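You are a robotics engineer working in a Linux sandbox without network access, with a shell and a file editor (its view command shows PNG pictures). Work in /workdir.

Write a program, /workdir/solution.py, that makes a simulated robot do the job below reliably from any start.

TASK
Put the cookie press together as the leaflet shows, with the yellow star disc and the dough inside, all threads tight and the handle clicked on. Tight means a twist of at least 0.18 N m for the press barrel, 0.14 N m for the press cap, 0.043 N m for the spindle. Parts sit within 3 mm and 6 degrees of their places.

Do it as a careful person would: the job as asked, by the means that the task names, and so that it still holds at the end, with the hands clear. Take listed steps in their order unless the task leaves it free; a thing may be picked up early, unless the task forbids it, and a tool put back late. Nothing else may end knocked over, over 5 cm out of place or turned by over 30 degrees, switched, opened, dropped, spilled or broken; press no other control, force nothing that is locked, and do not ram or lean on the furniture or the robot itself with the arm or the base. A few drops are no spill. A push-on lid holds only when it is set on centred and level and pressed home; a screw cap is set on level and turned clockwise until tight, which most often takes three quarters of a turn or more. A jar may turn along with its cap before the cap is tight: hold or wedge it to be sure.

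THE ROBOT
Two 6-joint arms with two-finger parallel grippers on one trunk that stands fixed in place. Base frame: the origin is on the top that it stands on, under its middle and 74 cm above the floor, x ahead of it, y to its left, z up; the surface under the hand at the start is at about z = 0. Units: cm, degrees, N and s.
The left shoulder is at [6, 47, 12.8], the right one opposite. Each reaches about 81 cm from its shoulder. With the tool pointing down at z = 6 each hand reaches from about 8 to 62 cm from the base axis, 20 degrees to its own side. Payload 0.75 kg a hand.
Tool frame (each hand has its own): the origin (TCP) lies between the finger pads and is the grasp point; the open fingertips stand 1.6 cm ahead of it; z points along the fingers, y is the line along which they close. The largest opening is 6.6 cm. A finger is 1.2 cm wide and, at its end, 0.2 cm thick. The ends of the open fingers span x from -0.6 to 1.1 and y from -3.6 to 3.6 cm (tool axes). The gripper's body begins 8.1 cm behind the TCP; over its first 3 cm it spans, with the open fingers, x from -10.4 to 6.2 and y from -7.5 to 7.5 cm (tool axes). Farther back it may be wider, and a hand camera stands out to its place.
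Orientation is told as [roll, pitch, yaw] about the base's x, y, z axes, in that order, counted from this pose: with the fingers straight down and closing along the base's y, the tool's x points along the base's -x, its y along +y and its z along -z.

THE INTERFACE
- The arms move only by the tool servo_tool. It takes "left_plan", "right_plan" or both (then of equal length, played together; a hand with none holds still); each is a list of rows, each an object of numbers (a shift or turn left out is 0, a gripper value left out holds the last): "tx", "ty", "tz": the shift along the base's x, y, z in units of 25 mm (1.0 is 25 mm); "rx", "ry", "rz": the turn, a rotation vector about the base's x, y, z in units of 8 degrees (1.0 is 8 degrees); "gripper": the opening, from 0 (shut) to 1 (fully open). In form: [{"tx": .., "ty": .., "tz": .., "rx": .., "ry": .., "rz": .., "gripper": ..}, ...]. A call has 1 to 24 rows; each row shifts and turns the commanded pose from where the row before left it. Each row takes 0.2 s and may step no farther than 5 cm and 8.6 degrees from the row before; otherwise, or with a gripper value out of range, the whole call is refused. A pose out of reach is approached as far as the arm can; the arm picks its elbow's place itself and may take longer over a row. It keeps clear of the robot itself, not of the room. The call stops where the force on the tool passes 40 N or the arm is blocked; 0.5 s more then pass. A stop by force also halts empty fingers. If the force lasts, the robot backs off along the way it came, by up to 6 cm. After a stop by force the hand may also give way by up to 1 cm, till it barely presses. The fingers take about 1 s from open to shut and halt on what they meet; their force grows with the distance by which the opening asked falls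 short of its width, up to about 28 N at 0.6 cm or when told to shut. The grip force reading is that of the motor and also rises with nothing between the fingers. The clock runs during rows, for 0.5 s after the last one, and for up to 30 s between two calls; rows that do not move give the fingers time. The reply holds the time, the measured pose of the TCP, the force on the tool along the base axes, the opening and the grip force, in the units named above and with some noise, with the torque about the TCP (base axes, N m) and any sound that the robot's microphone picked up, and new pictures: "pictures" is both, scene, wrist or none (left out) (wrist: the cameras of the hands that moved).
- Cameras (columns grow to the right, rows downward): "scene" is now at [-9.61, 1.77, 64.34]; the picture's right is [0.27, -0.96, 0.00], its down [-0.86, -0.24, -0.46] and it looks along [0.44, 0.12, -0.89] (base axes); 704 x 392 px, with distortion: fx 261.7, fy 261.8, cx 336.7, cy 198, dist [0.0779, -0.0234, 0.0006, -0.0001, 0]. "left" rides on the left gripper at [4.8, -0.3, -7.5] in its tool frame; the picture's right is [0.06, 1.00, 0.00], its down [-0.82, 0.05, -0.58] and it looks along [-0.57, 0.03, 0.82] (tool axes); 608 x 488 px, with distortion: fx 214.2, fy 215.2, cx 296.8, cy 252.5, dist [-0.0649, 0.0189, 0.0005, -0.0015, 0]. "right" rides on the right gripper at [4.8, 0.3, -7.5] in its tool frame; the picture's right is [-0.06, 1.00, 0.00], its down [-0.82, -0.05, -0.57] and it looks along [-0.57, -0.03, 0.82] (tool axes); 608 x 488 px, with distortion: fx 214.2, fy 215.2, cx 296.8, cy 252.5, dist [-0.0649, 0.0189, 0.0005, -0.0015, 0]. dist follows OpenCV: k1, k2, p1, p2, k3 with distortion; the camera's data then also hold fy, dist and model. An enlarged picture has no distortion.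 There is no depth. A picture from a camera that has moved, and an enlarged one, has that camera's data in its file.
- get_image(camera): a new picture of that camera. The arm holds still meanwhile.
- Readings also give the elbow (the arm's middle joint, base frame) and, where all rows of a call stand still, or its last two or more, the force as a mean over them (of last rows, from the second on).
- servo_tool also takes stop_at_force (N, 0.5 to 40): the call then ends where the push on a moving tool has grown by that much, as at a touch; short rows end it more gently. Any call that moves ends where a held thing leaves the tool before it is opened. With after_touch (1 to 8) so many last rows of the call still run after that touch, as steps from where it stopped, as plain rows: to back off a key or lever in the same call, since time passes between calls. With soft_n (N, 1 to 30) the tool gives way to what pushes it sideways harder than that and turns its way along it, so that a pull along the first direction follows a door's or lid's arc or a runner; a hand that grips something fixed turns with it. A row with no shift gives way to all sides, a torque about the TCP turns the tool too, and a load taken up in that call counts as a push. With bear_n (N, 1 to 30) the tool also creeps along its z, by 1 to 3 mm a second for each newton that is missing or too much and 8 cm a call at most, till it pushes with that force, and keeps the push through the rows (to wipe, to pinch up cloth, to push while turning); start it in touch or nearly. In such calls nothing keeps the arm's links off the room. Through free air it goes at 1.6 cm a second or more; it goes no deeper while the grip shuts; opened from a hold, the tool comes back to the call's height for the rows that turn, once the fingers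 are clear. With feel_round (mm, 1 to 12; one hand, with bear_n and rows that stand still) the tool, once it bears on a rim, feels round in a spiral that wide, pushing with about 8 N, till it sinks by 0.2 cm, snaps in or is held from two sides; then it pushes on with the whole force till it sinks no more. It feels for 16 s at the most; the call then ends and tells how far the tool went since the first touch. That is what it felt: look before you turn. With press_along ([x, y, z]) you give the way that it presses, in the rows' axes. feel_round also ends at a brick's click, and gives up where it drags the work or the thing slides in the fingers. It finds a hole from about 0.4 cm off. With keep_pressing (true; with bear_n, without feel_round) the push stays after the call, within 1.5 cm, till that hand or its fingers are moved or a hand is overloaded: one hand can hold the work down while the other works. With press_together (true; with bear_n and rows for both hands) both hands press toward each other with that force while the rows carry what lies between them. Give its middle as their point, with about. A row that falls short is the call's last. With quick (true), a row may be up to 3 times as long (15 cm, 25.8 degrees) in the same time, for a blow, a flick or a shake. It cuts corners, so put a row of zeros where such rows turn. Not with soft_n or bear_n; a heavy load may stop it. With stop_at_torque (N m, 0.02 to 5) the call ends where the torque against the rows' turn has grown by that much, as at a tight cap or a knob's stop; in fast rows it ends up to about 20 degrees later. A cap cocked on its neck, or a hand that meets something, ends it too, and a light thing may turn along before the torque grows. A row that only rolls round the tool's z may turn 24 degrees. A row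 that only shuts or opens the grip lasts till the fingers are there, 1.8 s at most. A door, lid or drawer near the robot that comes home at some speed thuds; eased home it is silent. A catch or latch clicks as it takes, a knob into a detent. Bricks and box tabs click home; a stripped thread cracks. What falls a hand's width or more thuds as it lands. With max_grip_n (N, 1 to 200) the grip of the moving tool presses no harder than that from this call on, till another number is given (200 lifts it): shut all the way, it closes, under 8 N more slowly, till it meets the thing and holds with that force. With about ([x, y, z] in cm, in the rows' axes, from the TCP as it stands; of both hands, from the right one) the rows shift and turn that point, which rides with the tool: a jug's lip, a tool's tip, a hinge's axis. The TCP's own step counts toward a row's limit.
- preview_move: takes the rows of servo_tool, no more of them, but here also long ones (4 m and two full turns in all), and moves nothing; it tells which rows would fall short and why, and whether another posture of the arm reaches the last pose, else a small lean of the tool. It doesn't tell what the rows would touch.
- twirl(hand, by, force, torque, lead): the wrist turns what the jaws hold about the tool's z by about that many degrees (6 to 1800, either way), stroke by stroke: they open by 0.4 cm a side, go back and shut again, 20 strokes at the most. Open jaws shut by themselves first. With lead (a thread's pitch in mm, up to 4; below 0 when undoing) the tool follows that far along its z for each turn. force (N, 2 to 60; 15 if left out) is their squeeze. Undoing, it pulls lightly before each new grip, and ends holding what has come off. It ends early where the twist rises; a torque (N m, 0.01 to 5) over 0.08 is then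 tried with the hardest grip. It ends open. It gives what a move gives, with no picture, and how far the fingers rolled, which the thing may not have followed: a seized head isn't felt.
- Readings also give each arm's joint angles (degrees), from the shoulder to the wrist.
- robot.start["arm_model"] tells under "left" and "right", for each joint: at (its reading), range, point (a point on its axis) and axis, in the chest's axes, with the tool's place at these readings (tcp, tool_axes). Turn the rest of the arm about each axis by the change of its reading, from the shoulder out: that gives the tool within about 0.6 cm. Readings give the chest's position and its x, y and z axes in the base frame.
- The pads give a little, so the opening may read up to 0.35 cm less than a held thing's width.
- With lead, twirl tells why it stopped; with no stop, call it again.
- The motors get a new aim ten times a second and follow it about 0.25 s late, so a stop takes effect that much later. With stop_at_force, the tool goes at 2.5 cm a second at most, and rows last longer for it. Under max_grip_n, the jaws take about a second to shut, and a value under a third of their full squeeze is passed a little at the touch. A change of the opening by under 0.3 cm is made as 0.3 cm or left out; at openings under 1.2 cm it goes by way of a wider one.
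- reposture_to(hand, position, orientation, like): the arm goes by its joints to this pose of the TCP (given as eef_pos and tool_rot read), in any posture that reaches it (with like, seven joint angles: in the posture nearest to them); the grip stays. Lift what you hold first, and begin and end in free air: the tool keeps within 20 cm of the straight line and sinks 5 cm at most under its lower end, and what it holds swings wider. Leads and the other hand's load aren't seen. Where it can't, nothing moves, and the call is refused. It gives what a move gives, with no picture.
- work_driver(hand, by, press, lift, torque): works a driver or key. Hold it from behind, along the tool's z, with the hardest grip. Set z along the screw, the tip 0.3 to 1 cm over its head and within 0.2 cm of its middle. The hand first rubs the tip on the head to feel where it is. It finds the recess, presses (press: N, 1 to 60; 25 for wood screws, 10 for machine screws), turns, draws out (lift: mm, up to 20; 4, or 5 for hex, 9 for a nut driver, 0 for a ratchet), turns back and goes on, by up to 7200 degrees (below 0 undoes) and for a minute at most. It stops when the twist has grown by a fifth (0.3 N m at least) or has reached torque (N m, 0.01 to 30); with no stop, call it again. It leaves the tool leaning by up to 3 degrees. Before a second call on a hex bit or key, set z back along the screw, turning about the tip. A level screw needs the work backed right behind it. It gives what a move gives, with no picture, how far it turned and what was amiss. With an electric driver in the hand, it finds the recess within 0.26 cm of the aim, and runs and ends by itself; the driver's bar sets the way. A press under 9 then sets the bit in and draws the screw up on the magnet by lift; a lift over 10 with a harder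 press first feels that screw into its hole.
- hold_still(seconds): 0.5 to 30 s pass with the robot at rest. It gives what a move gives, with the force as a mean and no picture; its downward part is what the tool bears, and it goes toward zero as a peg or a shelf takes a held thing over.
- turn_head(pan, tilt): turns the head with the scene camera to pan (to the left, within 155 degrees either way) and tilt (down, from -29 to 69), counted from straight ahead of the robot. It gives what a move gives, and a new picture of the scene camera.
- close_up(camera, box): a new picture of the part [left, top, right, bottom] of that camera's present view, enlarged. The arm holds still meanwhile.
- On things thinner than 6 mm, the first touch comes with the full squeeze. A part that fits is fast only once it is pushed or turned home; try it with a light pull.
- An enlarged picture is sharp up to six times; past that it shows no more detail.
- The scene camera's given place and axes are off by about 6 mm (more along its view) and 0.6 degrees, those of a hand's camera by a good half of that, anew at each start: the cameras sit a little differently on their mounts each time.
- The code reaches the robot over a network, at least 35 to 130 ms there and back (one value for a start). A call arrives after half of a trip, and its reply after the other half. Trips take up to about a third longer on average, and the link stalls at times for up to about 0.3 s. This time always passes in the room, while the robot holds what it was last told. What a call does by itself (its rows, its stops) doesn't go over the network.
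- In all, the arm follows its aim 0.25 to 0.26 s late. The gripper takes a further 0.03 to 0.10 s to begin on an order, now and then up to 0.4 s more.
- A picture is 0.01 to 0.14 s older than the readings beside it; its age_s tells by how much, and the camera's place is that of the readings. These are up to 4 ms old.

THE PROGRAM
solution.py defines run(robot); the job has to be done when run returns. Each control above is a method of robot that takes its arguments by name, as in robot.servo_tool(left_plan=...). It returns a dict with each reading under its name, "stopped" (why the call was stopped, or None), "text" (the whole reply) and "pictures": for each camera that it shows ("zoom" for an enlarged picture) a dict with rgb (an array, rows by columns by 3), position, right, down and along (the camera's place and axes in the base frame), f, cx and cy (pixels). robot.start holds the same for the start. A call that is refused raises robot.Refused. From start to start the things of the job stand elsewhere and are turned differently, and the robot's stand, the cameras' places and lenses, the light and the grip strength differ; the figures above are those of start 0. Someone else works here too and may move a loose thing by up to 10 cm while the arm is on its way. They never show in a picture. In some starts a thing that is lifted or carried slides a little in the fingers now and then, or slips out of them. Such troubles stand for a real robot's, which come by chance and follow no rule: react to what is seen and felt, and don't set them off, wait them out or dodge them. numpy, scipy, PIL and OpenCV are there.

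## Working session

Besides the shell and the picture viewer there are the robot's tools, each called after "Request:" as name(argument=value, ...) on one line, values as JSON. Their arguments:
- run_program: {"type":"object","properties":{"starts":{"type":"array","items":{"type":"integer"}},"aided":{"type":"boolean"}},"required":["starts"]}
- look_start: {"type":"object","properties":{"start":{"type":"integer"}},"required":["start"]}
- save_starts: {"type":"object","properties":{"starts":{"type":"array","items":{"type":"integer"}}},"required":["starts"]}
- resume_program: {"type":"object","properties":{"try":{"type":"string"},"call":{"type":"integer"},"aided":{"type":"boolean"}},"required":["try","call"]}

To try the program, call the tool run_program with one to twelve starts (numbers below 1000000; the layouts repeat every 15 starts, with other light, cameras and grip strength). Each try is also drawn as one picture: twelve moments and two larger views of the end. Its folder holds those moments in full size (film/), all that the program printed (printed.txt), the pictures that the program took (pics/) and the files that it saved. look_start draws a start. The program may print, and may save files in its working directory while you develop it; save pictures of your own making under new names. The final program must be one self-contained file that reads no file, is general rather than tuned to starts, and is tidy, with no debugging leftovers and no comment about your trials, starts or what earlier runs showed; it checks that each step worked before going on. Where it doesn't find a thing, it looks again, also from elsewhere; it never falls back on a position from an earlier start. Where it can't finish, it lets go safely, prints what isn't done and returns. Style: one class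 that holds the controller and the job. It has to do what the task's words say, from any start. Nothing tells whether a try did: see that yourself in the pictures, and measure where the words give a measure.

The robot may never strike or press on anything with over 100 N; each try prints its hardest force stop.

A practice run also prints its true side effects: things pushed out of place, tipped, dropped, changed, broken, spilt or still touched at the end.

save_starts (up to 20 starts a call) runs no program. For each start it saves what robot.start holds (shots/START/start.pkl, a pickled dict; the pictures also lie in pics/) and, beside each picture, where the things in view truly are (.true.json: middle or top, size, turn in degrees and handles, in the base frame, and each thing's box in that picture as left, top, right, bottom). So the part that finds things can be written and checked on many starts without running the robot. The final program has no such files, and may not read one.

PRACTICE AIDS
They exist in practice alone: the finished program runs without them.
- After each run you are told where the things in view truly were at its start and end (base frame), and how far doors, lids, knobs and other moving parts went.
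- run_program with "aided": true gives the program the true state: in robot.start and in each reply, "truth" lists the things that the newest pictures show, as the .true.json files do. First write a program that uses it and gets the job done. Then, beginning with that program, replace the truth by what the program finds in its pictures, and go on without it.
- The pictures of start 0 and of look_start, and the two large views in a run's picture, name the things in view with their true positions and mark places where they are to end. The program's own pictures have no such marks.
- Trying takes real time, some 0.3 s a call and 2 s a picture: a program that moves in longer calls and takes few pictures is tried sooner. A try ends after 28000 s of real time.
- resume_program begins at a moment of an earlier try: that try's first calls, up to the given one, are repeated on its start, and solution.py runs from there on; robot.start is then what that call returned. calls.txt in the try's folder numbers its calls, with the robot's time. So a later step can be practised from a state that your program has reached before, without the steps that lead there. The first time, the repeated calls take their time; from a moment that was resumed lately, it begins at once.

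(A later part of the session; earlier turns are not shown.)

```bash
cd /workdir; cat src/e_see.py; cat dev/trace.py; cat dev/harness.py
```

```text
    # ---- what lies where: a tree of frames, with one Kalman filter over them and the joints' offsets

    def put(self, name, T, spread, parent=None):
        """Enter a frame afresh, with its pose in its parent and the standard deviations of that."""
        slot = self.slots[name]
        self.frames[name] = Record(pose=T, parent=parent)
        self.covariance[slot], self.covariance[:, slot] = 0, 0
        self.doubt(name, spread)

    def doubt(self, name, spread):
        """Add to a frame's uncertainty; what a hand holds turns about the TCP."""
        held = name in SHAPES and self.frames[name].parent in HANDS
        arm = lever(self.frames[name].pose[:3, 3]) if held else np.eye(6)
        self.covariance[self.slots[name], self.slots[name]] += arm * np.square(spread) @ arm.T

    def where(self, name):
        if name is None or name in HANDS:
            return self.tool(name) if name else np.eye(4)
        return self.where(self.frames[name].parent) @ self.frames[name].pose

    def things(self):
        return {name: self.where(name) for name in self.frames if name in SHAPES}

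    def middle(self, name):
        return carry(self.where(name), SHAPES[name].middle[None])[0]

    def rides_on(self, name, bearer):
        while name in self.frames and name != bearer:
            name = self.frames[name].parent
        return name == bearer

    def sway(self, name, point):
        """How a point that rides on a frame shifts and turns with each entry of the filter's state."""
        if name is None:
            return np.zeros((6, len(self.covariance)))
        parent = None if name in HANDS else self.frames[name].parent
        own = jacobian(name, self.joints(name)) if name in HANDS else np.kron(np.eye(2), self.where(parent)[:3, :3])
        J = self.sway(parent, point)
        J[:, self.slots[name]] += lever(point - self.where(name)[:3, 3]) @ own
        return J

    def correct(self, J, information, pull):
        """Take in a measurement of J times the state's error."""
        gain = self.covariance @ J.T @ np.linalg.inv(information @ J @ self.covariance @ J.T + np.eye(len(J)))
        change = gain @ pull
        self.covariance -= gain @ information @ J @ self.covariance
        self.covariance = (self.covariance + self.covariance.T) / 2
        for hand, arm in self.arms.items():
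            arm.offsets += change[self.slots[hand]]
        for name, frame in self.frames.items():
            frame.pose = moved(frame.pose, change[self.slots[name]])

    def between(self, name, other, point):
        """How a point on one frame shifts and turns against another frame, in that one's axes."""
        return np.kron(np.eye(2), self.where(other)[:3, :3].T) @ (self.sway(name, point) - self.sway(other, point))

    def attach(self, name, parent):
        """From now on a thing rides on another frame."""
        T, change = self.where(name), np.eye(len(self.covariance))
        change[self.slots[name]] = self.between(name, parent, T[:3, 3])
        self.covariance = change @ self.covariance @ change.T
        self.frames[name] = Record(pose=inverse(self.where(parent)) @ T, parent=parent)

    def tie(self, name, other, height, shift, axis, spread):
        """Take in what contact tells: the shift that is due to the point at a height on a thing's axis, and where
        that axis points, both in another frame. spread: standard deviations, inf for what is left open."""
        T = self.where(name)
        information = np.diag(1 / np.square(spread))
        step = np.r_[shift, turn_of(swing(self.where(other)[:3, :3].T @ T[:3, 2], axis))]
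        self.correct(self.between(name, other, T[:3, 3] + height * T[:3, 2]), information, information @ step)

    # ---- looking

    def look(self, camera):
        if camera in HANDS:
            arm = self.arms[camera]
            self.doubt(camera, 0.06 * np.sqrt(np.minimum(np.abs(self.reading(camera) - arm.seen_at) / 20, 1)))
            arm.seen_at = self.reading(camera)
        return view_of(camera, self.call("get_image", camera=camera)["pictures"][camera])

    def enlarge(self, view, points, tiles=1):
        """Add to a view sharper pictures, tiles by tiles of them, of the part that shows these points."""
        whole = view.pictures[0]
        places = pixels(whole, carry(inverse(self.where(CAMERAS[view.camera])), points))
        low, high = np.maximum(places.min(0), 0), np.minimum(places.max(0), whole["rgb"].shape[1::-1])
        if (high - low).min() > 12:
            across, down = np.linspace(low, high, tiles + 1).astype(int).T.tolist()
            for (left, right), (top, bottom) in product(pairwise(across), pairwise(down)):
                reply = self.call("close_up", camera=view.camera, box=[left, top, right, bottom])
                add_detail(view, reply["pictures"]["zoom"])

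    def blockers(self, frame, name):
        back = inverse(frame)
        return [("gripped dough" if other == "dough" and self.frames[other].parent in HANDS else other, back @ T)
                for other, T in self.things().items() if other != name]

    def match(self, view, name):
        """Fit a thing to a view, as far from its estimate as the filter allows; None if too little of it shows."""
        form = "gripped dough" if name == "dough" and self.frames[name].parent in HANDS else name
        looks, camera, middle = SHAPES[form], self.where(CAMERAS[view.camera]), self.middle(name)
        ahead = carry(inverse(camera), middle[None])[0]
        if ahead[2] < 0.45 * norm(ahead):
            return None
        J = self.sway(name, middle) - self.sway(CAMERAS[view.camera], middle)
        wander = np.sqrt(np.linalg.eigvalsh(J[:3] @ self.covariance @ J[:3].T)[-1])
        size = looks.size * norm(ahead) / max(norm(ahead) - looks.size, 0.6 * norm(ahead))
        rough = cut(view, ahead, size + 3.5 * wander + 0.8, looks.scale)
        frame = camera @ rough.frame
        J = np.kron(np.eye(2), frame[:3, :3].T) @ J
        T, blockers, prior = inverse(frame) @ self.where(name), self.blockers(frame, name), J @ self.covariance @ J.T
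        if scores(rough, form, T, blockers, square(0))[1][0] < 0.25:
            return None
        step = locate(rough, form, T, blockers, prior)
        fine = cut(view, ahead, size + norm(step[:2]) + 1, np.clip(1.3 * rough.sharpness, 1.2 * looks.scale, 2.6 * looks.scale))
        fine.image = blur(fine.image, 0.8)
        slips = [0, -THREAD_PITCH, THREAD_PITCH] if looks.ridges else [0]
        fits = [fit(fine, form, T, blockers, prior, step + np.r_[slip * T[:3, 2], 0, 0, 0]) for slip in slips]
        step, information, pull, share = max(fits, key=lambda result: result[3])
        T = moved_about(T, step, rough.depth * Z)
        score, seen = scores(rough, form, T, blockers, square(0))
        across = np.hypot(0.015, 0.15 / rough.sharpness) * max(9 / looks.scale, 1)
        floor = np.diag(np.square([across, across, 0.012 * rough.depth, 1, 1, 0.5]))
        soften = np.linalg.inv(np.eye(6) + information @ floor)
        information, pull = soften @ information, soften @ pull
        left = pull - information @ prior @ np.linalg.solve(information @ prior + np.eye(6), pull)
        return Record(J=J, information=information, pull=pull, score=score[0], share=share, seen=seen[0],
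                      surprise=left @ prior @ left, pose=frame @ T, patch=fine, T=T, blockers=blockers)

    def confirm(self, view, name, slack=None):
        """Refine the estimate by a thing in a view: True if it is there, False if not, None if it is hidden.

        slack: how far it may have shifted, should it not be just where it is thought to be."""
        seen = self.match(view, name)
        if seen is None:
            return None
        if seen.score > 0.15 and seen.share > 0.4 and seen.score + seen.share > 0.85 and seen.surprise < 25:
            self.correct(seen.J, seen.information, seen.pull)
            return True
        if slack is not None:
            covariance = self.covariance.copy()
            self.doubt(name, slack)
            if self.confirm(view, name):
                return True
            self.covariance = covariance
        return False if seen.seen > 0.5 else None

    def slack(self, name):
        parent = self.frames[name].parent
        return [0.4, 0.05, 0.4, 1, 6, 2] if parent in HANDS else [0.5, 0.5, 0, 0, 0, 6] if parent is None else None

    def observe(self, camera, *close):
        """Refine the estimate by a new picture, enlarged on the close things; tells how each thing in it fared."""
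        view = self.look(camera)
        for name in close:
            self.enlarge(view, carry(self.where(name), 1.3 * (hull(name) - SHAPES[name].middle) + SHAPES[name].middle))
        ranges = {name: norm(self.middle(name) - self.where(CAMERAS[camera])[:3, 3]) for name in self.things()
                  if SHAPES[name].colour and name not in (*close, "leaflet", "barrel")}
        near = [name for name in sorted(ranges, key=ranges.get) if ranges[name] < 42]
        found = {}
        for name in near:
            if sum(map(bool, found.values())) < 4:
                found[name] = self.confirm(view, name)
        return found | {name: self.confirm(view, name, self.slack(name)) for name in close}

    def level(self, name, place):
        """The height of what a thing rests on at a place."""
        def over(bearer):
            return bearer in self.frames and distance(bearer, (inverse(self.where(bearer)) @ [*place[:2], 0.4, 1])[:3]) < 0

        if name in ("green disc", "blue disc") or name == "disc" and over("board") and norm((place - self.middle("board"))[:2]) < 2:
            return POST_TOP
        return SHAPES["board"].height if over("board") else SAUCER_WELL if over("saucer") and name != "saucer" else 0

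    def sightings(self, view, name):
        """Poses on the table at which a thing seems to lie, the likeliest first."""
        looks, camera, found = SHAPES[name], self.where(CAMERAS[view.camera]), []
        scale, half = looks.scale, 12 if looks.size < 8 else 42
        shifts = square(4.3 * scale, int(scale / 4) + (scale < 4))
        for cell in TABLE_CELLS:
            ahead = carry(inverse(camera), cell[None])[0]
            if ahead[2] < 0.5 * norm(ahead):
                continue
            if (*cell, scale) not in view.patches:
                view.patches[*cell, scale] = cut(view, ahead, half, scale)
            patch = view.patches[*cell, scale]
            if cv2.erode(cues(patch, looks.colour)[1], np.ones((5, 5))).max() < 0.5:
                continue
            frame = camera @ patch.frame
            blockers = self.blockers(frame, name)
            for rest in resting(name):
                T = shifted(rest, [*cell[:2], self.level(name, cell)])
                score, seen = scores(patch, name, inverse(frame) @ T, blockers, shifts)
                score *= seen > 0.3
                middle = carry(T, looks.middle[None])[0]
                spot = spots(patch, carry(inverse(frame), middle[None])[0]) + shifts[score.argmax()]
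                ray = frame[:3, :3] @ np.r_[(spot - patch.centre) / scale, patch.depth]
                for level in (POST_TOP, SHAPES["board"].height, SAUCER_WELL, 0):
                    place = frame[:3, 3] + ray * (middle[2] - T[2, 3] + rest[2, 3] + level - frame[2, 3]) / ray[2]
                    if self.level(name, place) >= level:
                        break
                found.append((score.max(), shifted(T, place - middle)))
        kept = []
        for score, T in sorted(found, key=lambda entry: -entry[0]):
            if score < 0.15 or len(kept) == 5:
                break
            same = any(norm(carry(T, looks.middle[None]) - carry(K, looks.middle[None])) < 1.5
                       and abs(tilt_of(K) - tilt_of(T)) < 5 for K in kept)
            if not same and not self.overlaps(name, T):
                kept.append(T)
        return kept

    def overlaps(self, name, T):
        """Whether a thing at T would lie inside another one, or behind the leaflet."""
        body, others = carry(T, flesh(name)), ROBOT_BODY | self.things()
        inside = [(distance(other, carry(inverse(P), body)) < -0.4).mean() for other, P in others.items() if other != name]
        hidden = shaded(body, self.where(CAMERAS["scene"])[:3, 3], [(n, P) for n, P in others.items() if n != name])
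        return max(inside) > 0.25 or hidden.mean() > 0.8

    def find(self, view, name):
        """Search the table for a thing and enter it; tells whether it was found."""
        eye, centre = self.where(CAMERAS[view.camera])[:3, 3], SHAPES[name].middle
        before, tries = self.frames.pop(name, None), []
        for T in self.sightings(view, name):
            uneven = name == "dough" and self.level(name, T[:3, 3]) > 0
            spread = [0.5, 0.5, 0.03 + 0.1 * uneven, 0.2 + 2 * uneven, 0.2 + 2 * uneven, 6]
            for _ in range(2):
                self.put(name, T, spread)
                seen = self.match(view, name)
                if seen:
                    axes, ray = turn(step_between(T, seen.pose)[5] * Z) @ T[:3, :3], carry(seen.pose, centre[None])[0] - eye
                    T = pose(eye + ray * (carry(T, centre[None])[0] - eye)[2] / ray[2] - axes @ centre, axes)
            tries.append((seen.score + 2 * seen.share if seen else 0, T, spread))
            if tries[-1][0] > 2.2:
                break
        worth, T, spread = max(tries, key=lambda entry: entry[0], default=(0, None, None))
        if worth < (1.75 if name != "leaflet" else 1.2):
            self.put(name, before.pose, np.zeros(6), before.parent) if before else self.frames.pop(name, None)
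            return False
        self.put(name, T, spread)
        seen = self.match(view, name)
        self.doubt(name, [4, 4, 0, 0, 0, 10])
        self.correct(seen.J, seen.information, seen.pull)
        return True

    def search(self, camera, wanted):
        """Look over the table with one camera; returns those of the wanted things that it does not find."""
        view, missing = self.look(camera), []
        self.enlarge(view, TABLE_CORNERS, 2)
        there = [name for name in SHAPES if name in self.frames and SHAPES[name].colour
                 and self.confirm(view, name, self.slack(name))]
        for name in wanted:
            if name == "spindle" and name not in self.frames and "block" in self.frames:
                self.put(name, pose(BLOCK_WELL * Z), [0.05, 0.05, 0.05, 0.7, 0.7, 0], "block")
                there += [name] * bool(self.confirm(view, name))
            if name not in there and not self.find(view, name):
                missing.append(name)
            if "board" not in self.frames and {"green disc", "blue disc"} <= self.frames.keys():
                green, blue = self.middle("green disc") * [1, 1, 0], self.middle("blue disc") * [1, 1, 0]
                self.put("board", pose((green + blue) / 2, swing(X, green - blue)), np.zeros(6))
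        return missing
def traced(name,show=None):
    f=getattr(CookiePress,name)
    def g(s,*a,**k):
        t0=time.process_time()
        r=f(s,*a,**k)
        txt=show(s,r,*a) if show else ''
        if txt is not None: print('#%d %s(%s)'%(len(s.robot.log)-1,name,','.join(x if isinstance(x,str) else '%.0f'%x for x in a if isinstance(x,(str,int,float)))),txt,'[%.0fs]'%(time.process_time()-t0) if time.process_time()-t0>4 else '')
        return r
    setattr(CookiePress,name,g)
def est_err(s,n):
    last=[e for e in s.robot.log[-12:] if e.get('truth')]
    t=next((t for e in last[::-1] for t in e['truth'] if TN[t['name']]==n),None)
    if not t or n not in s.frames: return None
    return s.middle(n)-t['centre'],t
def show_obs(s,r,cam,*close):
    o=''.join(' %s%s'%(n[:3],{True:'+',False:'!',None:'?'}[v]) for n,v in r.items() if v is not None or n in close)
    for n in close:
        e=est_err(s,n)
        if e: o+=' | %s err %s tilt %.1f/%s'%(n,e[0],tilt_of(s.where(n)),e[1]['tilt'])
        if n in s.frames and s.frames[n].parent in HANDS:
            T=s.frames[n].pose; o+=' inhand %s %s'%(T[:3,3]+PARTS[n].grip*T[:3,2],T[:2,2]*57.3)
    return o
def show_survey(s,r):
    o=''
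    for n in s.things():
        t=s.robot.truth.get(n)
        if t and n not in('leaflet','board'):
            d=s.middle(n)-t['centre']
            if norm(d)>.5: o+=' %s%s'%(n,d.round(1))
    return o
def hand_state(s,h): return 'tcp %s j6 %.0f F %.0f tw %.2f w %.2f'%(s.tool(h)[:3,3],s.joints(h)[5],s.push(h),s.twist(h),s.width(h))
traced('observe',show_obs); traced('survey',show_survey)
traced('calibrate',lambda s,r,h:'%s sd %s'%(s.arms[h].offsets,np.sqrt(np.diag(s.covariance)[s.slots[CAMERAS[h]]])))
traced('approach',lambda s,r,h,*a:'None' if r is None else 'to %s lean %.0f q %s'%(r[:3,3],180-tilt_of(r),s.joints(h).round()))
traced('creep',lambda s,r,h,T,*a:None if r and norm(s.miss(h,T)[0][:2])<.1 and abs(s.miss(h,T)[0][2])<.4 else '%s miss %s '%(r,s.miss(h,T)[0][:5])+hand_state(s,h))
for n in('grip','roll','bear','release'): traced(n,lambda s,r,h,*a:hand_state(s,h))
traced('choose_site',lambda s,r:r)
for n in('take','set_down','fit_part','insert'): traced(n)
import os
os.makedirs('dbg',exist_ok=True)
def picture_of(p,m,zoom=1.,lab=''):
    im=np.clip(p.image[:,:,::-1]*135,0,255).astype(np.uint8); im[~p.free]//=2
    k=zoom/len(im); im=cv2.resize(im,(int(zoom),int(zoom)),interpolation=cv2.INTER_CUBIC)
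    for name,T,bl in m:
        e=drawn(p,name,T,bl)
        for u in (e.at+.5)*k-.5: cv2.circle(im,(int(u[0]*16),int(u[1]*16)),12,(0,255,0),-1,cv2.LINE_AA,4)
    cv2.putText(im,lab,(2,12),0,.4,(0,255,255),1); return im
match0=CookiePress.match
def match(s,view,name):
    x=match0(s,view,name)
    if x and hasattr(s.robot,'log'):
        k=len(s.robot.log)-1; s.count=getattr(s,'count',0)+1
        cv2.imwrite('dbg/%04d_%s_%04d.jpg'%(k,name.replace(' ',''),s.count),picture_of(x.patch,[('gripped dough' if name=='dough' and s.frames[name].parent in HANDS else name,x.T,x.blockers)],300,'%d %s sc%.2f sh%.2f se%.2f su%.0f'%(k,name[:3],x.score,x.share,x.seen,x.surprise)))
    return x
CookiePress.match=match
servo0=CookiePress.servo
def servo(s,h,rows,**k):
    servo0(s,h,rows,**k); s.robot.log[-1]['joint']=(h,s.arms[h].command.copy(),s.reading(h),s.arms[h].sag.copy(),s.held(h))
CookiePress.servo=servo
def true_vote(s,view):
    t=s.robot.truth['barrel']; return s.where('barrel')[:3,2]@true_pose('barrel',t)[:3,2]
CookiePress.end_vote=true_vote
def run(robot):
    global TRACE_FILE; TRACE_FILE=True
    R=Proxy(robot); t0=time.process_time()
    try: CookiePress(R).assemble()
    except Exception: say(*[l.replace('  File "solution.py", line','') for l in traceback.format_exc().split('\n') if not l.startswith('    ') and ', in g' not in l],sep=' | ')
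    finally: R.save(); pickle.dump({f:open('dbg/'+f,'rb').read() for f in os.listdir('dbg')},open('dbg.pkl','wb')); __import__('shutil').rmtree('dbg'); say('cpu %.0f calls %d'%(time.process_time()-t0,len(R.log)))

# ======== dev harness
import pickle, sys, time, traceback
np.set_printoptions(precision=2, suppress=True, linewidth=170)
import builtins
say=builtins.print
def print(*a,**k):
    if TRACE_FILE:
        with open('trace.txt','a') as f: say(*a,file=f,**{x:y for x,y in k.items() if x!='file'})
    else: say(*a,**k)
TRACE_FILE=False
TN={'press foot ring':'ring','star disc':'disc','dough log':'dough','piston':'piston','press barrel':'barrel','press cap':'cap','spindle':'spindle','press handle':'handle','leaflet':'leaflet','spindle block':'block','ribbon disc':'blue disc','flower disc':'green disc','disc board':'board','dough saucer':'saucer'}
class Proxy:
    def __init__(s,robot):
        s._r=robot; s.log=[]; s.Refused=robot.Refused; s.truth={}; s.start=s.rec('start',{},robot.start)
    def rec(s,name,kw,r):
        d={k:v for k,v in r.items() if k!='pictures'}; d['pictures']={}
        for c,p in (r.get('pictures') or {}).items():
            d['pictures'][c]={k:v for k,v in p.items() if k!='rgb'}; d['pictures'][c]['png']=cv2.imencode('.png',np.ascontiguousarray(p['rgb'][:,:,::-1]))[1].tobytes()
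        for t in r.get('truth') or []: s.truth[TN.get(t['name'],t['name'])]=t
        d['name']=name; d['kw']=kw; s.log.append(d)
        return {k:v for k,v in r.items() if k!='truth'}
    def __getattr__(s,name):
        def f(**kw):
            try: r=getattr(s._r,name)(**kw)
            except s.Refused as e:
                s.log.append(dict(name=name,kw=kw,refused=str(e),pictures={})); print('  #%d REFUSED'%(len(s.log)-1),name,e); raise
            known=('time_s','left_','right_','chest','head pan','left joints','right joints','stops so far')
            ex=[l for l in r['text'].split('\n') if l.strip() and not l.startswith(known) and 'times; it has' not in l and l!='taken']
            if ex and name!='preview_move': print('  #%d %s:'%(len(s.log),name),' | '.join(ex)[:200])
            return s.rec(name,kw,r)
        return f
    def save(s): pickle.dump(s.log,open('log.pkl','wb'))
def true_pose(name,t):
    h=SHAPES[name].height; c=np.array(t['centre'],float)
    R=turn(Z*t['yaw'])@turn(Y*t['tilt'])
    if name=='board': return pose(c*[1,1,0],R)
    if name=='leaflet': return pose(c*[1,1,0]+R[:,1]*5.65,R)
    if name=='dough' and t['tilt']>45: R=turn(Z*t['yaw'])@turn(X*t['tilt'])
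    return pose(c-R[:,2]*h/2,R)
```

```bash
cd /workdir; cat src/a_base.py
```

```text
"""Put the cookie press together: foot ring, star disc, barrel, dough, piston, cap, spindle, handle.

Units are cm, degrees and N. A pose is a 4x4 matrix. Joints are counted the same way on both arms
(waist, shoulder, elbow, forearm roll, wrist pitch, wrist roll); a growing wrist roll is clockwise
seen from above when the fingers point down.
"""
from functools import cache
from itertools import pairwise, product
from types import SimpleNamespace as Record

import cv2
import numpy as np
from scipy.spatial.transform import Rotation

# ---------------------------------------------------------------- geometry

X, Y, Z = np.eye(3)
DOWN = np.diag([-1.0, 1.0, -1.0])


def norm(v):
    return np.linalg.norm(v, axis=-1)


def unit(v):
    return v / (norm(v)[..., None] + 1e-12)


def turn(vector):
    return Rotation.from_rotvec(vector, degrees=True).as_matrix()


def turn_of(matrix):
    return Rotation.from_matrix(matrix).as_rotvec(degrees=True)


def pose(place=(0, 0, 0), axes=np.eye(3)):
    place, axes = np.asarray(place, float), np.asarray(axes)
    result = np.zeros(np.broadcast_shapes(place.shape[:-1], axes.shape[:-2]) + (4, 4))
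    result[..., :3, :3], result[..., :3, 3], result[..., 3, 3] = axes, place, 1
    return result


def inverse(T):
    back = np.swapaxes(T[..., :3, :3], -1, -2)
    return pose(-(back @ T[..., :3, 3:])[..., 0], back)


def carry(T, points):
    """Points (..., n, 3) taken through the poses T."""
    return points @ np.swapaxes(T[..., :3, :3], -1, -2) + T[..., None, :3, 3]


def moved(T, step):
    """T shifted by step[:3] and turned about its own origin by step[3:]."""
    return pose(T[..., :3, 3] + step[..., :3], turn(step[..., 3:]) @ T[..., :3, :3])


def step_between(A, B):
    turned = turn_of(B[..., :3, :3] @ np.swapaxes(A[..., :3, :3], -1, -2))
    return np.concatenate([B[..., :3, 3] - A[..., :3, 3], turned], -1)


def shifted(T, shift):
    return pose(T[..., :3, 3] + shift, T[..., :3, :3])


def about(axis, degrees):
    return turn(np.multiply.outer(degrees, axis).reshape(-1, 3)).reshape(np.shape(degrees) + (3, 3))


def swing(a, b):
    """The least turn that takes the direction a to b."""
    return Rotation.align_vectors(b, a)[0].as_matrix()


def tilt_of(T):
    """Angle between a pose's z and the vertical, 0 to 180."""
    return np.degrees(np.arccos(np.clip(T[..., 2, 2], -1, 1)))


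# ---------------------------------------------------------------- the arms

HANDS = ("left", "right")
SHOULDER = {"left": np.array([6.0, 47.0, 12.8]), "right": np.array([6.0, -47.0, 12.8])}
UPPER_ARM, FOREARM, WRIST_TO_TCP, UPPER_ARM_KINK = 30.59, 30.0, 19.97, 11.22
JOINT_LOW = np.array([-170, -100, 33, -120, 16, -168])
JOINT_HIGH = np.array([170, 66, 172, 120, 122, 168])
JOINT_STIFFNESS = np.array([43, 265, 227, 10, 37, 10.4])      # N m / rad
JOINT_PLAY = np.array([0.3, 1.0, 0.8, 0.45, 0.35, 0.3])       # width of each joint's friction band
JOINT_SAG = np.array([0, -0.8, -0.5, 0, -0.1, 0])             # command minus reading, mid-band
FULL_OPENING, FINGER_TIP = 6.6, 1.6


def links(hand, q):
    """Elbow, wrist and the frames after each joint, for joint vectors (..., 6)."""
    q = np.asarray(q, float)
    frames = [about(Z, q[..., 0])]
    for joint, axis in zip(range(1, 6), (Y, Y, Z, Y, Z)):
        frames.append(frames[-1] @ about(axis, q[..., joint]))
    elbow = SHOULDER[hand] + UPPER_ARM * frames[1] @ about(Y, UPPER_ARM_KINK)[:, 2]
    return elbow, elbow + FOREARM * frames[2][..., 2], frames


def forward(hand, q):
    _, wrist, frames = links(hand, q)
    return pose(wrist + WRIST_TO_TCP * frames[5][..., 2], frames[5])


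def solve(hand, T):
    """Joints for the tool poses T; the elbow comes out stretched where T is out of reach."""
    d = T[..., :3, 3] - WRIST_TO_TCP * T[..., :3, 2] - SHOULDER[hand]
    waist = np.degrees(np.arctan2(d[..., 1], d[..., 0]))
    cos = (norm(d) ** 2 - UPPER_ARM ** 2 - FOREARM ** 2) / (2 * UPPER_ARM * FOREARM)
    bend = np.arccos(np.clip(cos, -1, 1))
    upper = (np.arctan2(norm(d[..., :2]), d[..., 2])
             - np.arctan2(FOREARM * np.sin(bend), UPPER_ARM + FOREARM * np.cos(bend)))
    shoulder, elbow = np.degrees(upper) - UPPER_ARM_KINK, np.degrees(bend) + UPPER_ARM_KINK
    M = np.swapaxes(about(Z, waist) @ about(Y, shoulder + elbow), -1, -2) @ T[..., :3, :3]
    wrist = np.degrees([np.arctan2(M[..., 1, 2], M[..., 0, 2]), np.arccos(np.clip(M[..., 2, 2], -1, 1)),
                        np.arctan2(M[..., 2, 1], -M[..., 2, 0])])
    return np.stack([waist, shoulder, elbow, *wrist], -1)


def jacobian(hand, q):
    """Shift (cm) and turn (degrees) of the tool for one degree of each joint."""
    elbow, wrist, frames = links(hand, q)
    tcp = wrist + WRIST_TO_TCP * frames[5][:, 2]
    axes = np.array([frame[:, k] for frame, k in zip(frames, (2, 1, 1, 2, 1, 2))])
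    levers = tcp - np.array([SHOULDER[hand]] * 2 + [elbow] + [wrist] * 3)
    return np.vstack([np.radians(np.cross(axes, levers).T), axes.T])


def in_range(q):
    return ((q >= JOINT_LOW) & (q <= JOINT_HIGH)).all(-1)


def hand_balls(width):
    """Balls (x, y, z, radius) in the tool frame that cover the gripper at an opening."""
    balls = []
    for back in (0.25, 0.8, 1.5, 2.3, 3.2, 4.3, 5.6, 7.0, 8.5):
        radius = max(0.25, 0.1 + 0.205 * back)
        for x in {min(-0.6 + radius, 0.25), 0.25, max(1.1 - radius, 0.25)}:
            balls += [(x, side * (width / 2 + radius), FINGER_TIP - back, radius) for side in (-1, 1)]
    balls += [(x, y, -10, 2.2) for x in (-1.5, 1.5) for y in (-5.4, -2.7, 0, 2.7, 5.4)]
    balls += [(4.4, y, -8.6, 2.4) for y in (-0.8, 0.8)]
    return np.array(balls + [(-4.5, 0, -11.8, 2.6), (-8.4, 0, -11.8, 2.6), (0, 0, -14, 4), (0, 0, -19, 3.6)])


def arm_balls(hand, q, width):
    """Middles (..., n, 3) and radii (n) of balls that cover hand and arm."""
    elbow, wrist, frames = links(hand, q)
    balls = hand_balls(width)
    share = np.linspace(0.15, 1, 7)[:, None]
    middles = [carry(pose(wrist + WRIST_TO_TCP * frames[5][..., 2], frames[5]), balls[:, :3]),
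               wrist[..., None, :] + share * (elbow - wrist)[..., None, :],
               elbow[..., None, :] + share[:4] * (SHOULDER[hand] - elbow)[..., None, :]]
    return np.concatenate(middles, -2), np.concatenate([balls[:, 3], np.full(11, 3.8)])
```

```bash
cd /workdir; cat src/c_vision.py; tail -12 runs/040_start2/trace.txt; cat runs/040_start2/printed.txt | tail -5; ls runs | tail -12
```

```text
# ---------------------------------------------------------------- pictures

def outline(name, eye):
    """Points along a thing's edges as an eye in its frame sees them, their directions, and which are bright lines."""
    looks, points, ways = SHAPES[name], [], []
    spacing, eye = max(0.45, looks.size / 16), eye / looks.stretch
    for radius, z in [*looks.rims, *looks.ridges]:
        points.append(circle(radius, z, 10 + int(4 * radius / spacing)))
        ways.append(np.cross(Z, points[-1]))
    bright = np.concatenate([np.full(len(p), k >= len(looks.rims)) for k, p in enumerate(points)] + [[]])
    lines = list(looks.lines)
    for radius, bottom, top in looks.walls:
        aside = np.degrees(np.arccos(min(radius / (norm(eye[:2]) + 1e-9), 1)))
        for angle in (aside, -aside) if aside else ():
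            foot = turn(angle * Z) @ unit(eye * [1, 1, 0]) * radius
            lines.append((foot + bottom * Z, foot + top * Z))
    for a, b in lines:
        count = int(norm(b - a) / spacing) + 1
        points.append(a + np.outer((np.arange(count) + 0.5) / count, b - a))
        ways.append(np.tile(b - a, (count, 1)))
    points = np.vstack(points) * looks.stretch
    return points, unit(np.vstack(ways) * looks.stretch), np.r_[bright, np.zeros(len(points) - len(bright))] > 0


def shaded(points, eye, blockers):
    """Which points are hidden from the eye by blockers, a list of (name, pose)."""
    rays, hidden = unit(eye - points), np.zeros(len(points), bool)
    for name, T in blockers:
        looks = SHAPES[name]
        offset = T[:3, 3] + T[:3, :3] @ looks.middle - points
        along = (offset * rays).sum(1)
        half = np.sqrt(np.maximum(looks.size ** 2 - norm(offset) ** 2 + along ** 2, 0))
        near = ~hidden & (half > 0) & (along + half > 0.1)
        if looks.colour != "clear" and near.any():
            first, last = np.maximum(along - half, 0.1)[near], np.minimum(along + half, norm(eye - points))[near]
            reach = first[:, None] + np.outer(last - first, np.linspace(0, 1, 36) ** 1.4)
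            probes = points[near, None] + reach[..., None] * rays[near, None]
            hidden[near] = (distance(name, carry(inverse(T), probes)) < -0.04).any(1)
    return hidden


def camera_pose(picture):
    axes = np.array([picture["right"], picture["down"], picture["along"]], float).T
    return pose(picture["position"], Rotation.from_matrix(axes).as_matrix())


def pixels(picture, points):
    """Where points of the camera's frame appear in a picture."""
    x, y = np.moveaxis(np.clip(points[..., :2] / np.maximum(points[..., 2:], 1e-3), -3, 3), -1, 0)
    k1, k2, p1, p2, k3 = picture.get("dist", np.zeros(5))
    r2 = x * x + y * y
    swell = 1 + r2 * (k1 + r2 * (k2 + r2 * k3))
    swell = np.where(r2 < 3.5, swell, 2)
    u = x * swell + 2 * p1 * x * y + p2 * (r2 + 2 * x * x)
    v = y * swell + 2 * p2 * x * y + p1 * (r2 + 2 * y * y)
    return np.stack([picture["f"] * u + picture["cx"], picture.get("fy", picture["f"]) * v + picture["cy"]], -1)


def sample(image, places, border=cv2.BORDER_REPLICATE):
    return cv2.remap(image, places.astype(np.float32), None, cv2.INTER_LINEAR, borderMode=border)


def blur(image, sigma):
    return cv2.GaussianBlur(image, (0, 0), sigma)


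def view_of(camera, picture):
    """A picture with the table's grey, by which colours are judged, and the part that the black robot leaves free."""
    rgb = cv2.medianBlur(np.ascontiguousarray(picture["rgb"]), 5).astype(np.float32) + 1
    light, rows = rgb.mean(2), len(rgb)
    upper = rgb[:rows // 2, 100:-100] if camera in HANDS else rgb[rows // 4:3 * rows // 4, 200:-200]
    plain = upper[(upper.max(2) < 1.45 * upper.min(2)) & (upper.mean(2) > 0.55 * np.percentile(light, 80))]
    grey = np.median(plain, axis=0)
    dark = cv2.morphologyEx((rgb.max(2) < 0.5 * grey.max()).astype(np.uint8), cv2.MORPH_OPEN, np.ones((3, 3)))
    _, labels, stats, _ = cv2.connectedComponentsWithStats(dark)
    robot = dark * (stats[labels, cv2.CC_STAT_AREA] > 5000)
    free = cv2.erode(1 - robot, np.ones((7, 7)), borderType=cv2.BORDER_CONSTANT, borderValue=0)
    return Record(camera=camera, pictures=[picture | {"rgb": picture["rgb"].astype(np.float32) / grey}],
                  free=free.astype(np.float32), patches={})


def add_detail(view, zoom):
    """Add an enlarged picture to a view, brought to the same brightness and colour."""
    whole, rgb = view.pictures[0], zoom["rgb"].astype(np.float32)
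    v, u = np.mgrid[:rgb.shape[0]:4, :rgb.shape[1]:4]
    rays = np.dstack([(u - zoom["cx"]) / zoom["f"], (v - zoom["cy"]) / zoom["f"], np.ones(u.shape)])
    ratio = blur(sample(whole["rgb"], pixels(whole, rays)) + 0.01, 2) / blur(rgb[::4, ::4] + 1, 2)
    view.pictures.append(zoom | {"rgb": rgb * np.median(ratio, axis=(0, 1))})


def cut(view, middle, half, scale):
    """The view as a camera would show it that looks straight at middle: 2 * half cm wide, scale pixels to a cm."""
    depth, ahead = norm(middle), unit(middle)
    right = unit(np.cross(Y, ahead))
    axes, centre = np.stack([right, np.cross(ahead, right), ahead], 1), int(half * scale)
    u, v = np.meshgrid(*[np.arange(-centre, centre + 1) / scale] * 2)
    rays = np.stack([u, v, np.full_like(u, depth)], -1) @ axes.T
    for k, picture in enumerate(view.pictures):
        places, native = pixels(picture, rays), picture["f"] / middle[2]
        inside = ((places > 1) & (places < np.array(picture["rgb"].shape[1::-1]) - 2)).all(-1)
        if k == 0:
            image, free = np.ones_like(rays, np.float32), sample(view.free, places, cv2.BORDER_CONSTANT) > 0.9
            sharpness = native
        if inside.any():
            softness = round(2 * native / scale) / 5
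            if softness not in picture:
                picture[softness] = blur(picture["rgb"], softness) if softness > 0.5 else picture["rgb"]
            image[inside] = sample(picture[softness], places)[inside]
            sharpness = native if inside[centre, centre] else sharpness
    return Record(image=image, free=free, frame=pose(axes=axes), depth=depth, scale=scale, centre=centre,
                  sharpness=sharpness, cues={})


def spots(patch, points):
    """Where points of a patch's frame appear in it."""
    return patch.centre + patch.scale * patch.depth * points[..., :2] / points[..., 2:]


def drawn(patch, name, T, blockers):
    """The edges of a thing at T that nothing hides: points (patch frame), spots, normals, brightness flags."""
    points, ways, bright = outline(name, inverse(T)[:3, 3])
    points, ways = carry(T, points), ways @ T[:3, :3].T
    own = (points[:, 2] > 1) & ~shaded(points, np.zeros(3), [(name, T)])
    keep = own & ~shaded(points, np.zeros(3), blockers)
    at = spots(patch, points[keep])
    normals = unit(spots(patch, points[keep] + 0.01 * ways[keep]) - at)[:, ::-1] * [1, -1]
    return Record(points=points[keep], at=at, normals=normals, bright=bright[keep], whole=own.sum() + 1e-9)


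def cues(patch, colour):
    """For each pixel of a patch: how clearly an edge runs there, and how well it agrees with a colour.

    An edge is two planes that hold twice its angle. A clear thing shows by the fine stripes of its threads."""
    if colour not in patch.cues:
        image = np.log(patch.image + 0.25)
        if colour == "clear":
            light = blur(image.mean(2), 0.6)
            peaks, dips = (blur(np.minimum(cv2.morphologyEx(light, kind, np.ones((3, 3))), 0.04), 2)
                           for kind in (cv2.MORPH_TOPHAT, cv2.MORPH_BLACKHAT))
            stripes = np.maximum(0.7 * np.minimum(peaks, dips) + 0.5 * peaks - 0.0025, 0)
            edge, agrees = None, stripes / np.hypot(stripes, 0.007) * patch.free
        else:
            image = blur(image, 0.9)
            gx, gy = cv2.Sobel(image, -1, 1, 0) / 8, cv2.Sobel(image, -1, 0, 1) / 8
            xx, yy, xy = (gx * gx).mean(2), (gy * gy).mean(2), (gx * gy).mean(2)
            edge = np.dstack([xx - yy, 2 * xy]) * (patch.free / (xx + yy + 0.012 ** 2))[..., None]
            red, green, blue = np.moveaxis(np.log(blur(patch.image, 0.9) + 0.03), -1, 0)
            agrees = patch.free * 1.0
            for value, (low, high) in zip((red - green, green - blue, (red + green + blue) / 3), COLOURS[colour]):
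                agrees *= np.clip(1 - np.maximum(low - value, value - high) / 0.08, 0, 1)
        patch.cues[colour] = edge, agrees
    return patch.cues[colour]


def scores(patch, name, T, blockers, shifts):
    """How well a thing at T explains a patch, for each whole-pixel shift of its image, and how much of it shows."""
    def under(image, at):
        places = np.add.outer(shifts @ [1, len(image)], np.rint(at).astype(int) @ [1, len(image)])
        return image.reshape(-1, *image.shape[2:]).take(places, 0, mode="clip")

    edge, agrees = cues(patch, SHAPES[name].colour)
    edges = drawn(patch, name, T, blockers)
    free = under(patch.free, edges.at)
    seen, (nx, ny) = free.sum(1), edges.normals.T
    if SHAPES[name].colour == "clear":
        along = under(agrees, edges.at[edges.bright]).sum(1)
        return along / (free[:, edges.bright].sum(1) + 0.15 * edges.whole), seen / edges.whole
    along = np.tensordot(under(edge, edges.at), np.stack([nx * nx - ny * ny, 2 * nx * ny], -1))
    body = carry(T, flesh(name))
    body = spots(patch, body[~shaded(body, np.zeros(3), blockers)])
    coloured = (under(agrees, body).sum(1) + 0.5) / (under(patch.free, body).sum(1) + 1)
    return along / (seen + 0.15 * edges.whole) * np.minimum(coloured / 0.7, 1), seen / edges.whole


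def square(reach, pace=1):
    span = np.arange(-int(reach), int(reach) + 1, pace)
    return np.stack(np.meshgrid(span, span), -1).reshape(-1, 2)


def sensitivity(patch, edges, middle):
    """How far each edge point moves along its normal for a shift, and a turn about middle."""
    depth = edges.points[:, 2:]
    push = np.hstack([edges.normals, -(edges.normals * edges.points[:, :2]).sum(1, keepdims=True) / depth])
    push *= patch.depth / depth
    return np.hstack([push, np.radians(np.cross(edges.points - middle, push))])


def locate(patch, name, T, blockers, prior):
    """The step within the prior that suits a patch best: any shift across it, with the likeliest distortion."""
    middle = patch.depth * Z
    lateral = np.linalg.inv(prior[:2, :2] + 0.07 ** 2 * np.eye(2))
    shifts = square(3.6 * patch.scale / np.sqrt(np.linalg.eigvalsh(lateral)[0]))
    surprise = ((shifts @ lateral) * shifts).sum(1) / patch.scale ** 2
    shifts, surprise = shifts[surprise < 13], surprise[surprise < 13]
    follows = prior[:, :2] @ lateral
    sizes, axes = np.linalg.eigh(prior - follows @ prior[:2])
    root = axes * np.sqrt(np.maximum(sizes, 0))
    effect = sensitivity(patch, drawn(patch, name, T, []), middle) @ root
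    sizes, axes = np.linalg.eigh(effect.T @ effect / len(effect))
    pace = 1.1 / patch.scale / np.sqrt(sizes[-1])
    best = -1, None
    for amount in pace * np.arange(-min(int(2.6 / pace), 12), min(int(2.6 / pace), 12) + 1):
        step = amount * root @ axes[:, -1]
        score = scores(patch, name, moved_about(T, step, middle), blockers, shifts)[0] - 0.004 * (surprise + amount ** 2)
        if score.max() > best[0]:
            best = score.max(), step + follows @ shifts[score.argmax()] / patch.scale
    return best[1]


def lever(arm):
    """Takes a shift and turn of a frame to those of a point that lies arm away from its origin."""
    return np.block([[np.eye(3), np.radians(np.cross(np.eye(3), arm).T)], [np.zeros((3, 3)), np.eye(3)]])


def moved_about(T, step, point):
    return moved(T, np.r_[step[:3] + (turn(step[3:]) - np.eye(3)) @ (T[:3, 3] - point), step[3:]])


def snap(patch, edges, reach):
    """For each edge point: how far (cm) along its normal the nearest clear edge lies, and a weight."""
    offsets = np.arange(-np.ceil(reach * patch.scale) - 3, np.ceil(reach * patch.scale) + 3.1)
    places = edges.at[:, None] + offsets[:, None] * edges.normals[:, None]
    aside = edges.normals[:, None, ::-1] * [1, -1] * 0.12 * patch.scale
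    profile = sum(sample(patch.image, places + k * aside) for k in (-1, 0, 1)) / 3
    light = profile.mean(2)
    step = norm(profile[:, 3:-1] - profile[:, 1:-3]) / np.sqrt(3)
    ridge = light[:, 2:-2] - np.maximum(light[:, 4:], light[:, :-4]) * 0.5 - 0.25 * (light[:, 4:] + light[:, :-4])
    strength, offsets = np.where(edges.bright[:, None], ridge * 1.5, step), offsets[3:-3]
    before, here, after = strength[:, :-2], strength[:, 1:-1], strength[:, 2:]
    worth = (here >= before) * (here >= after) * np.clip(here, 0, 0.12) * np.exp(-1.4 * (offsets / patch.scale / reach) ** 2)
    best = np.arange(len(worth)), worth.argmax(1)
    between = 0.5 * (before - after)[best] / np.minimum((before - 2 * here + after)[best], -1e-6)
    free = sample(patch.free.astype(np.float32), edges.at[None])[0] > 0.9
    weight = free * (worth[best] > 0.004) * np.clip(here[best] / 0.06, 0, 1)
    return (offsets[best[1]] + np.clip(between, -1, 1)) / patch.scale, weight, free


def fit(patch, name, T, blockers, prior, step):
    """Refine the step (shift and turn about its middle) that lays a thing's edges on a patch's.

    Returns the step, the information matrix and vector of the measurement, and the share of edges that fit."""
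    middle = carry(T, SHAPES[name].middle[None])[0]
    noise = 0.02 + 0.35 / patch.sharpness
    for reach in 2 * noise + np.array([0.22, 0.14, 0.08, 0.04, 0.03, 0.03]) * 20 / patch.scale:
        edges = drawn(patch, name, moved_about(T, step, middle), blockers)
        if len(edges.at) < 8:
            return step, np.zeros((6, 6)), np.zeros(6), 0
        miss, weight, free = snap(patch, edges, reach)
        J = sensitivity(patch, edges, middle + step[:3])
        target = miss + J @ step
        for _ in range(3):
            left = (target - J @ step) / max(noise, 0.3 * reach)
            weights = weight / (1 + left ** 2) / (2 * noise) ** 2
            information, pull = J.T @ (J * weights[:, None]), J.T @ (target * weights)
            step = prior @ np.linalg.solve(information @ prior + np.eye(6), pull)
    close = np.abs(target - J @ step) < 1.5 * noise
    return step, information, pull, (close * np.minimum(2 * weight, 1)).sum() / max(free.sum(), 8)

#339 grip(left,barrel) tcp [12.56 -2.08 11.32] j6 -160 F 1 tw 0.00 w 4.87 
#340 bear(left,23) tcp [12.58 -2.07 11.29] j6 -160 F 20 tw -0.03 w 4.87 
#341 roll(left,66,0) tcp [12.61 -2.09 11.28] j6 -95 F 26 tw 0.17 w 4.87 
#342 roll(left,66,0) tcp [12.59 -2.13 11.24] j6 -29 F 30 tw 0.24 w 4.87 
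#343 roll(left,66,0) tcp [12.54 -2.15 11.23] j6 37 F 21 tw 0.19 w 4.87 
#344 roll(left,66,0) tcp [12.56 -2.13 11.17] j6 103 F 21 tw 0.22 w 4.87 
#345 roll(left,61,0) tcp [12.6  -2.14 11.15] j6 163 F 29 tw 0.23 w 4.87 
#346 bear(left,0) tcp [12.59 -2.18 11.16] j6 165 F 4 tw 0.07 w 4.87 
#347 release(left,ring) tcp [12.63 -2.22 11.18] j6 165 F 1 tw 0.04 w 6.58 
#349 roll(left,-325) tcp [12.69 -2.2  11.06] j6 -159 F -1 tw 0.01 w 6.58 
#351 observe(left,barrel)  dis! rin+ dou+ gre! bar+ | barrel err [-0.1   0.01 -0.11] tilt 0.2/0 
#358 grip(left,barrel) tcp [12.63 -2.24 11.33] j6 -159 F -1 tw -0.02 w 4.84 
Traceback (most recent call last): |  1605, in run |  1499, in assemble |  1478, in fit_part | RuntimeError: the barrel does not get tight | 
cpu 53 calls 359
035_start23
035_start24
035_start25
035_start26
035_start27
035_start28
035_start29
036_start2
037_start2
038_start2
039_start2
040_start2
```

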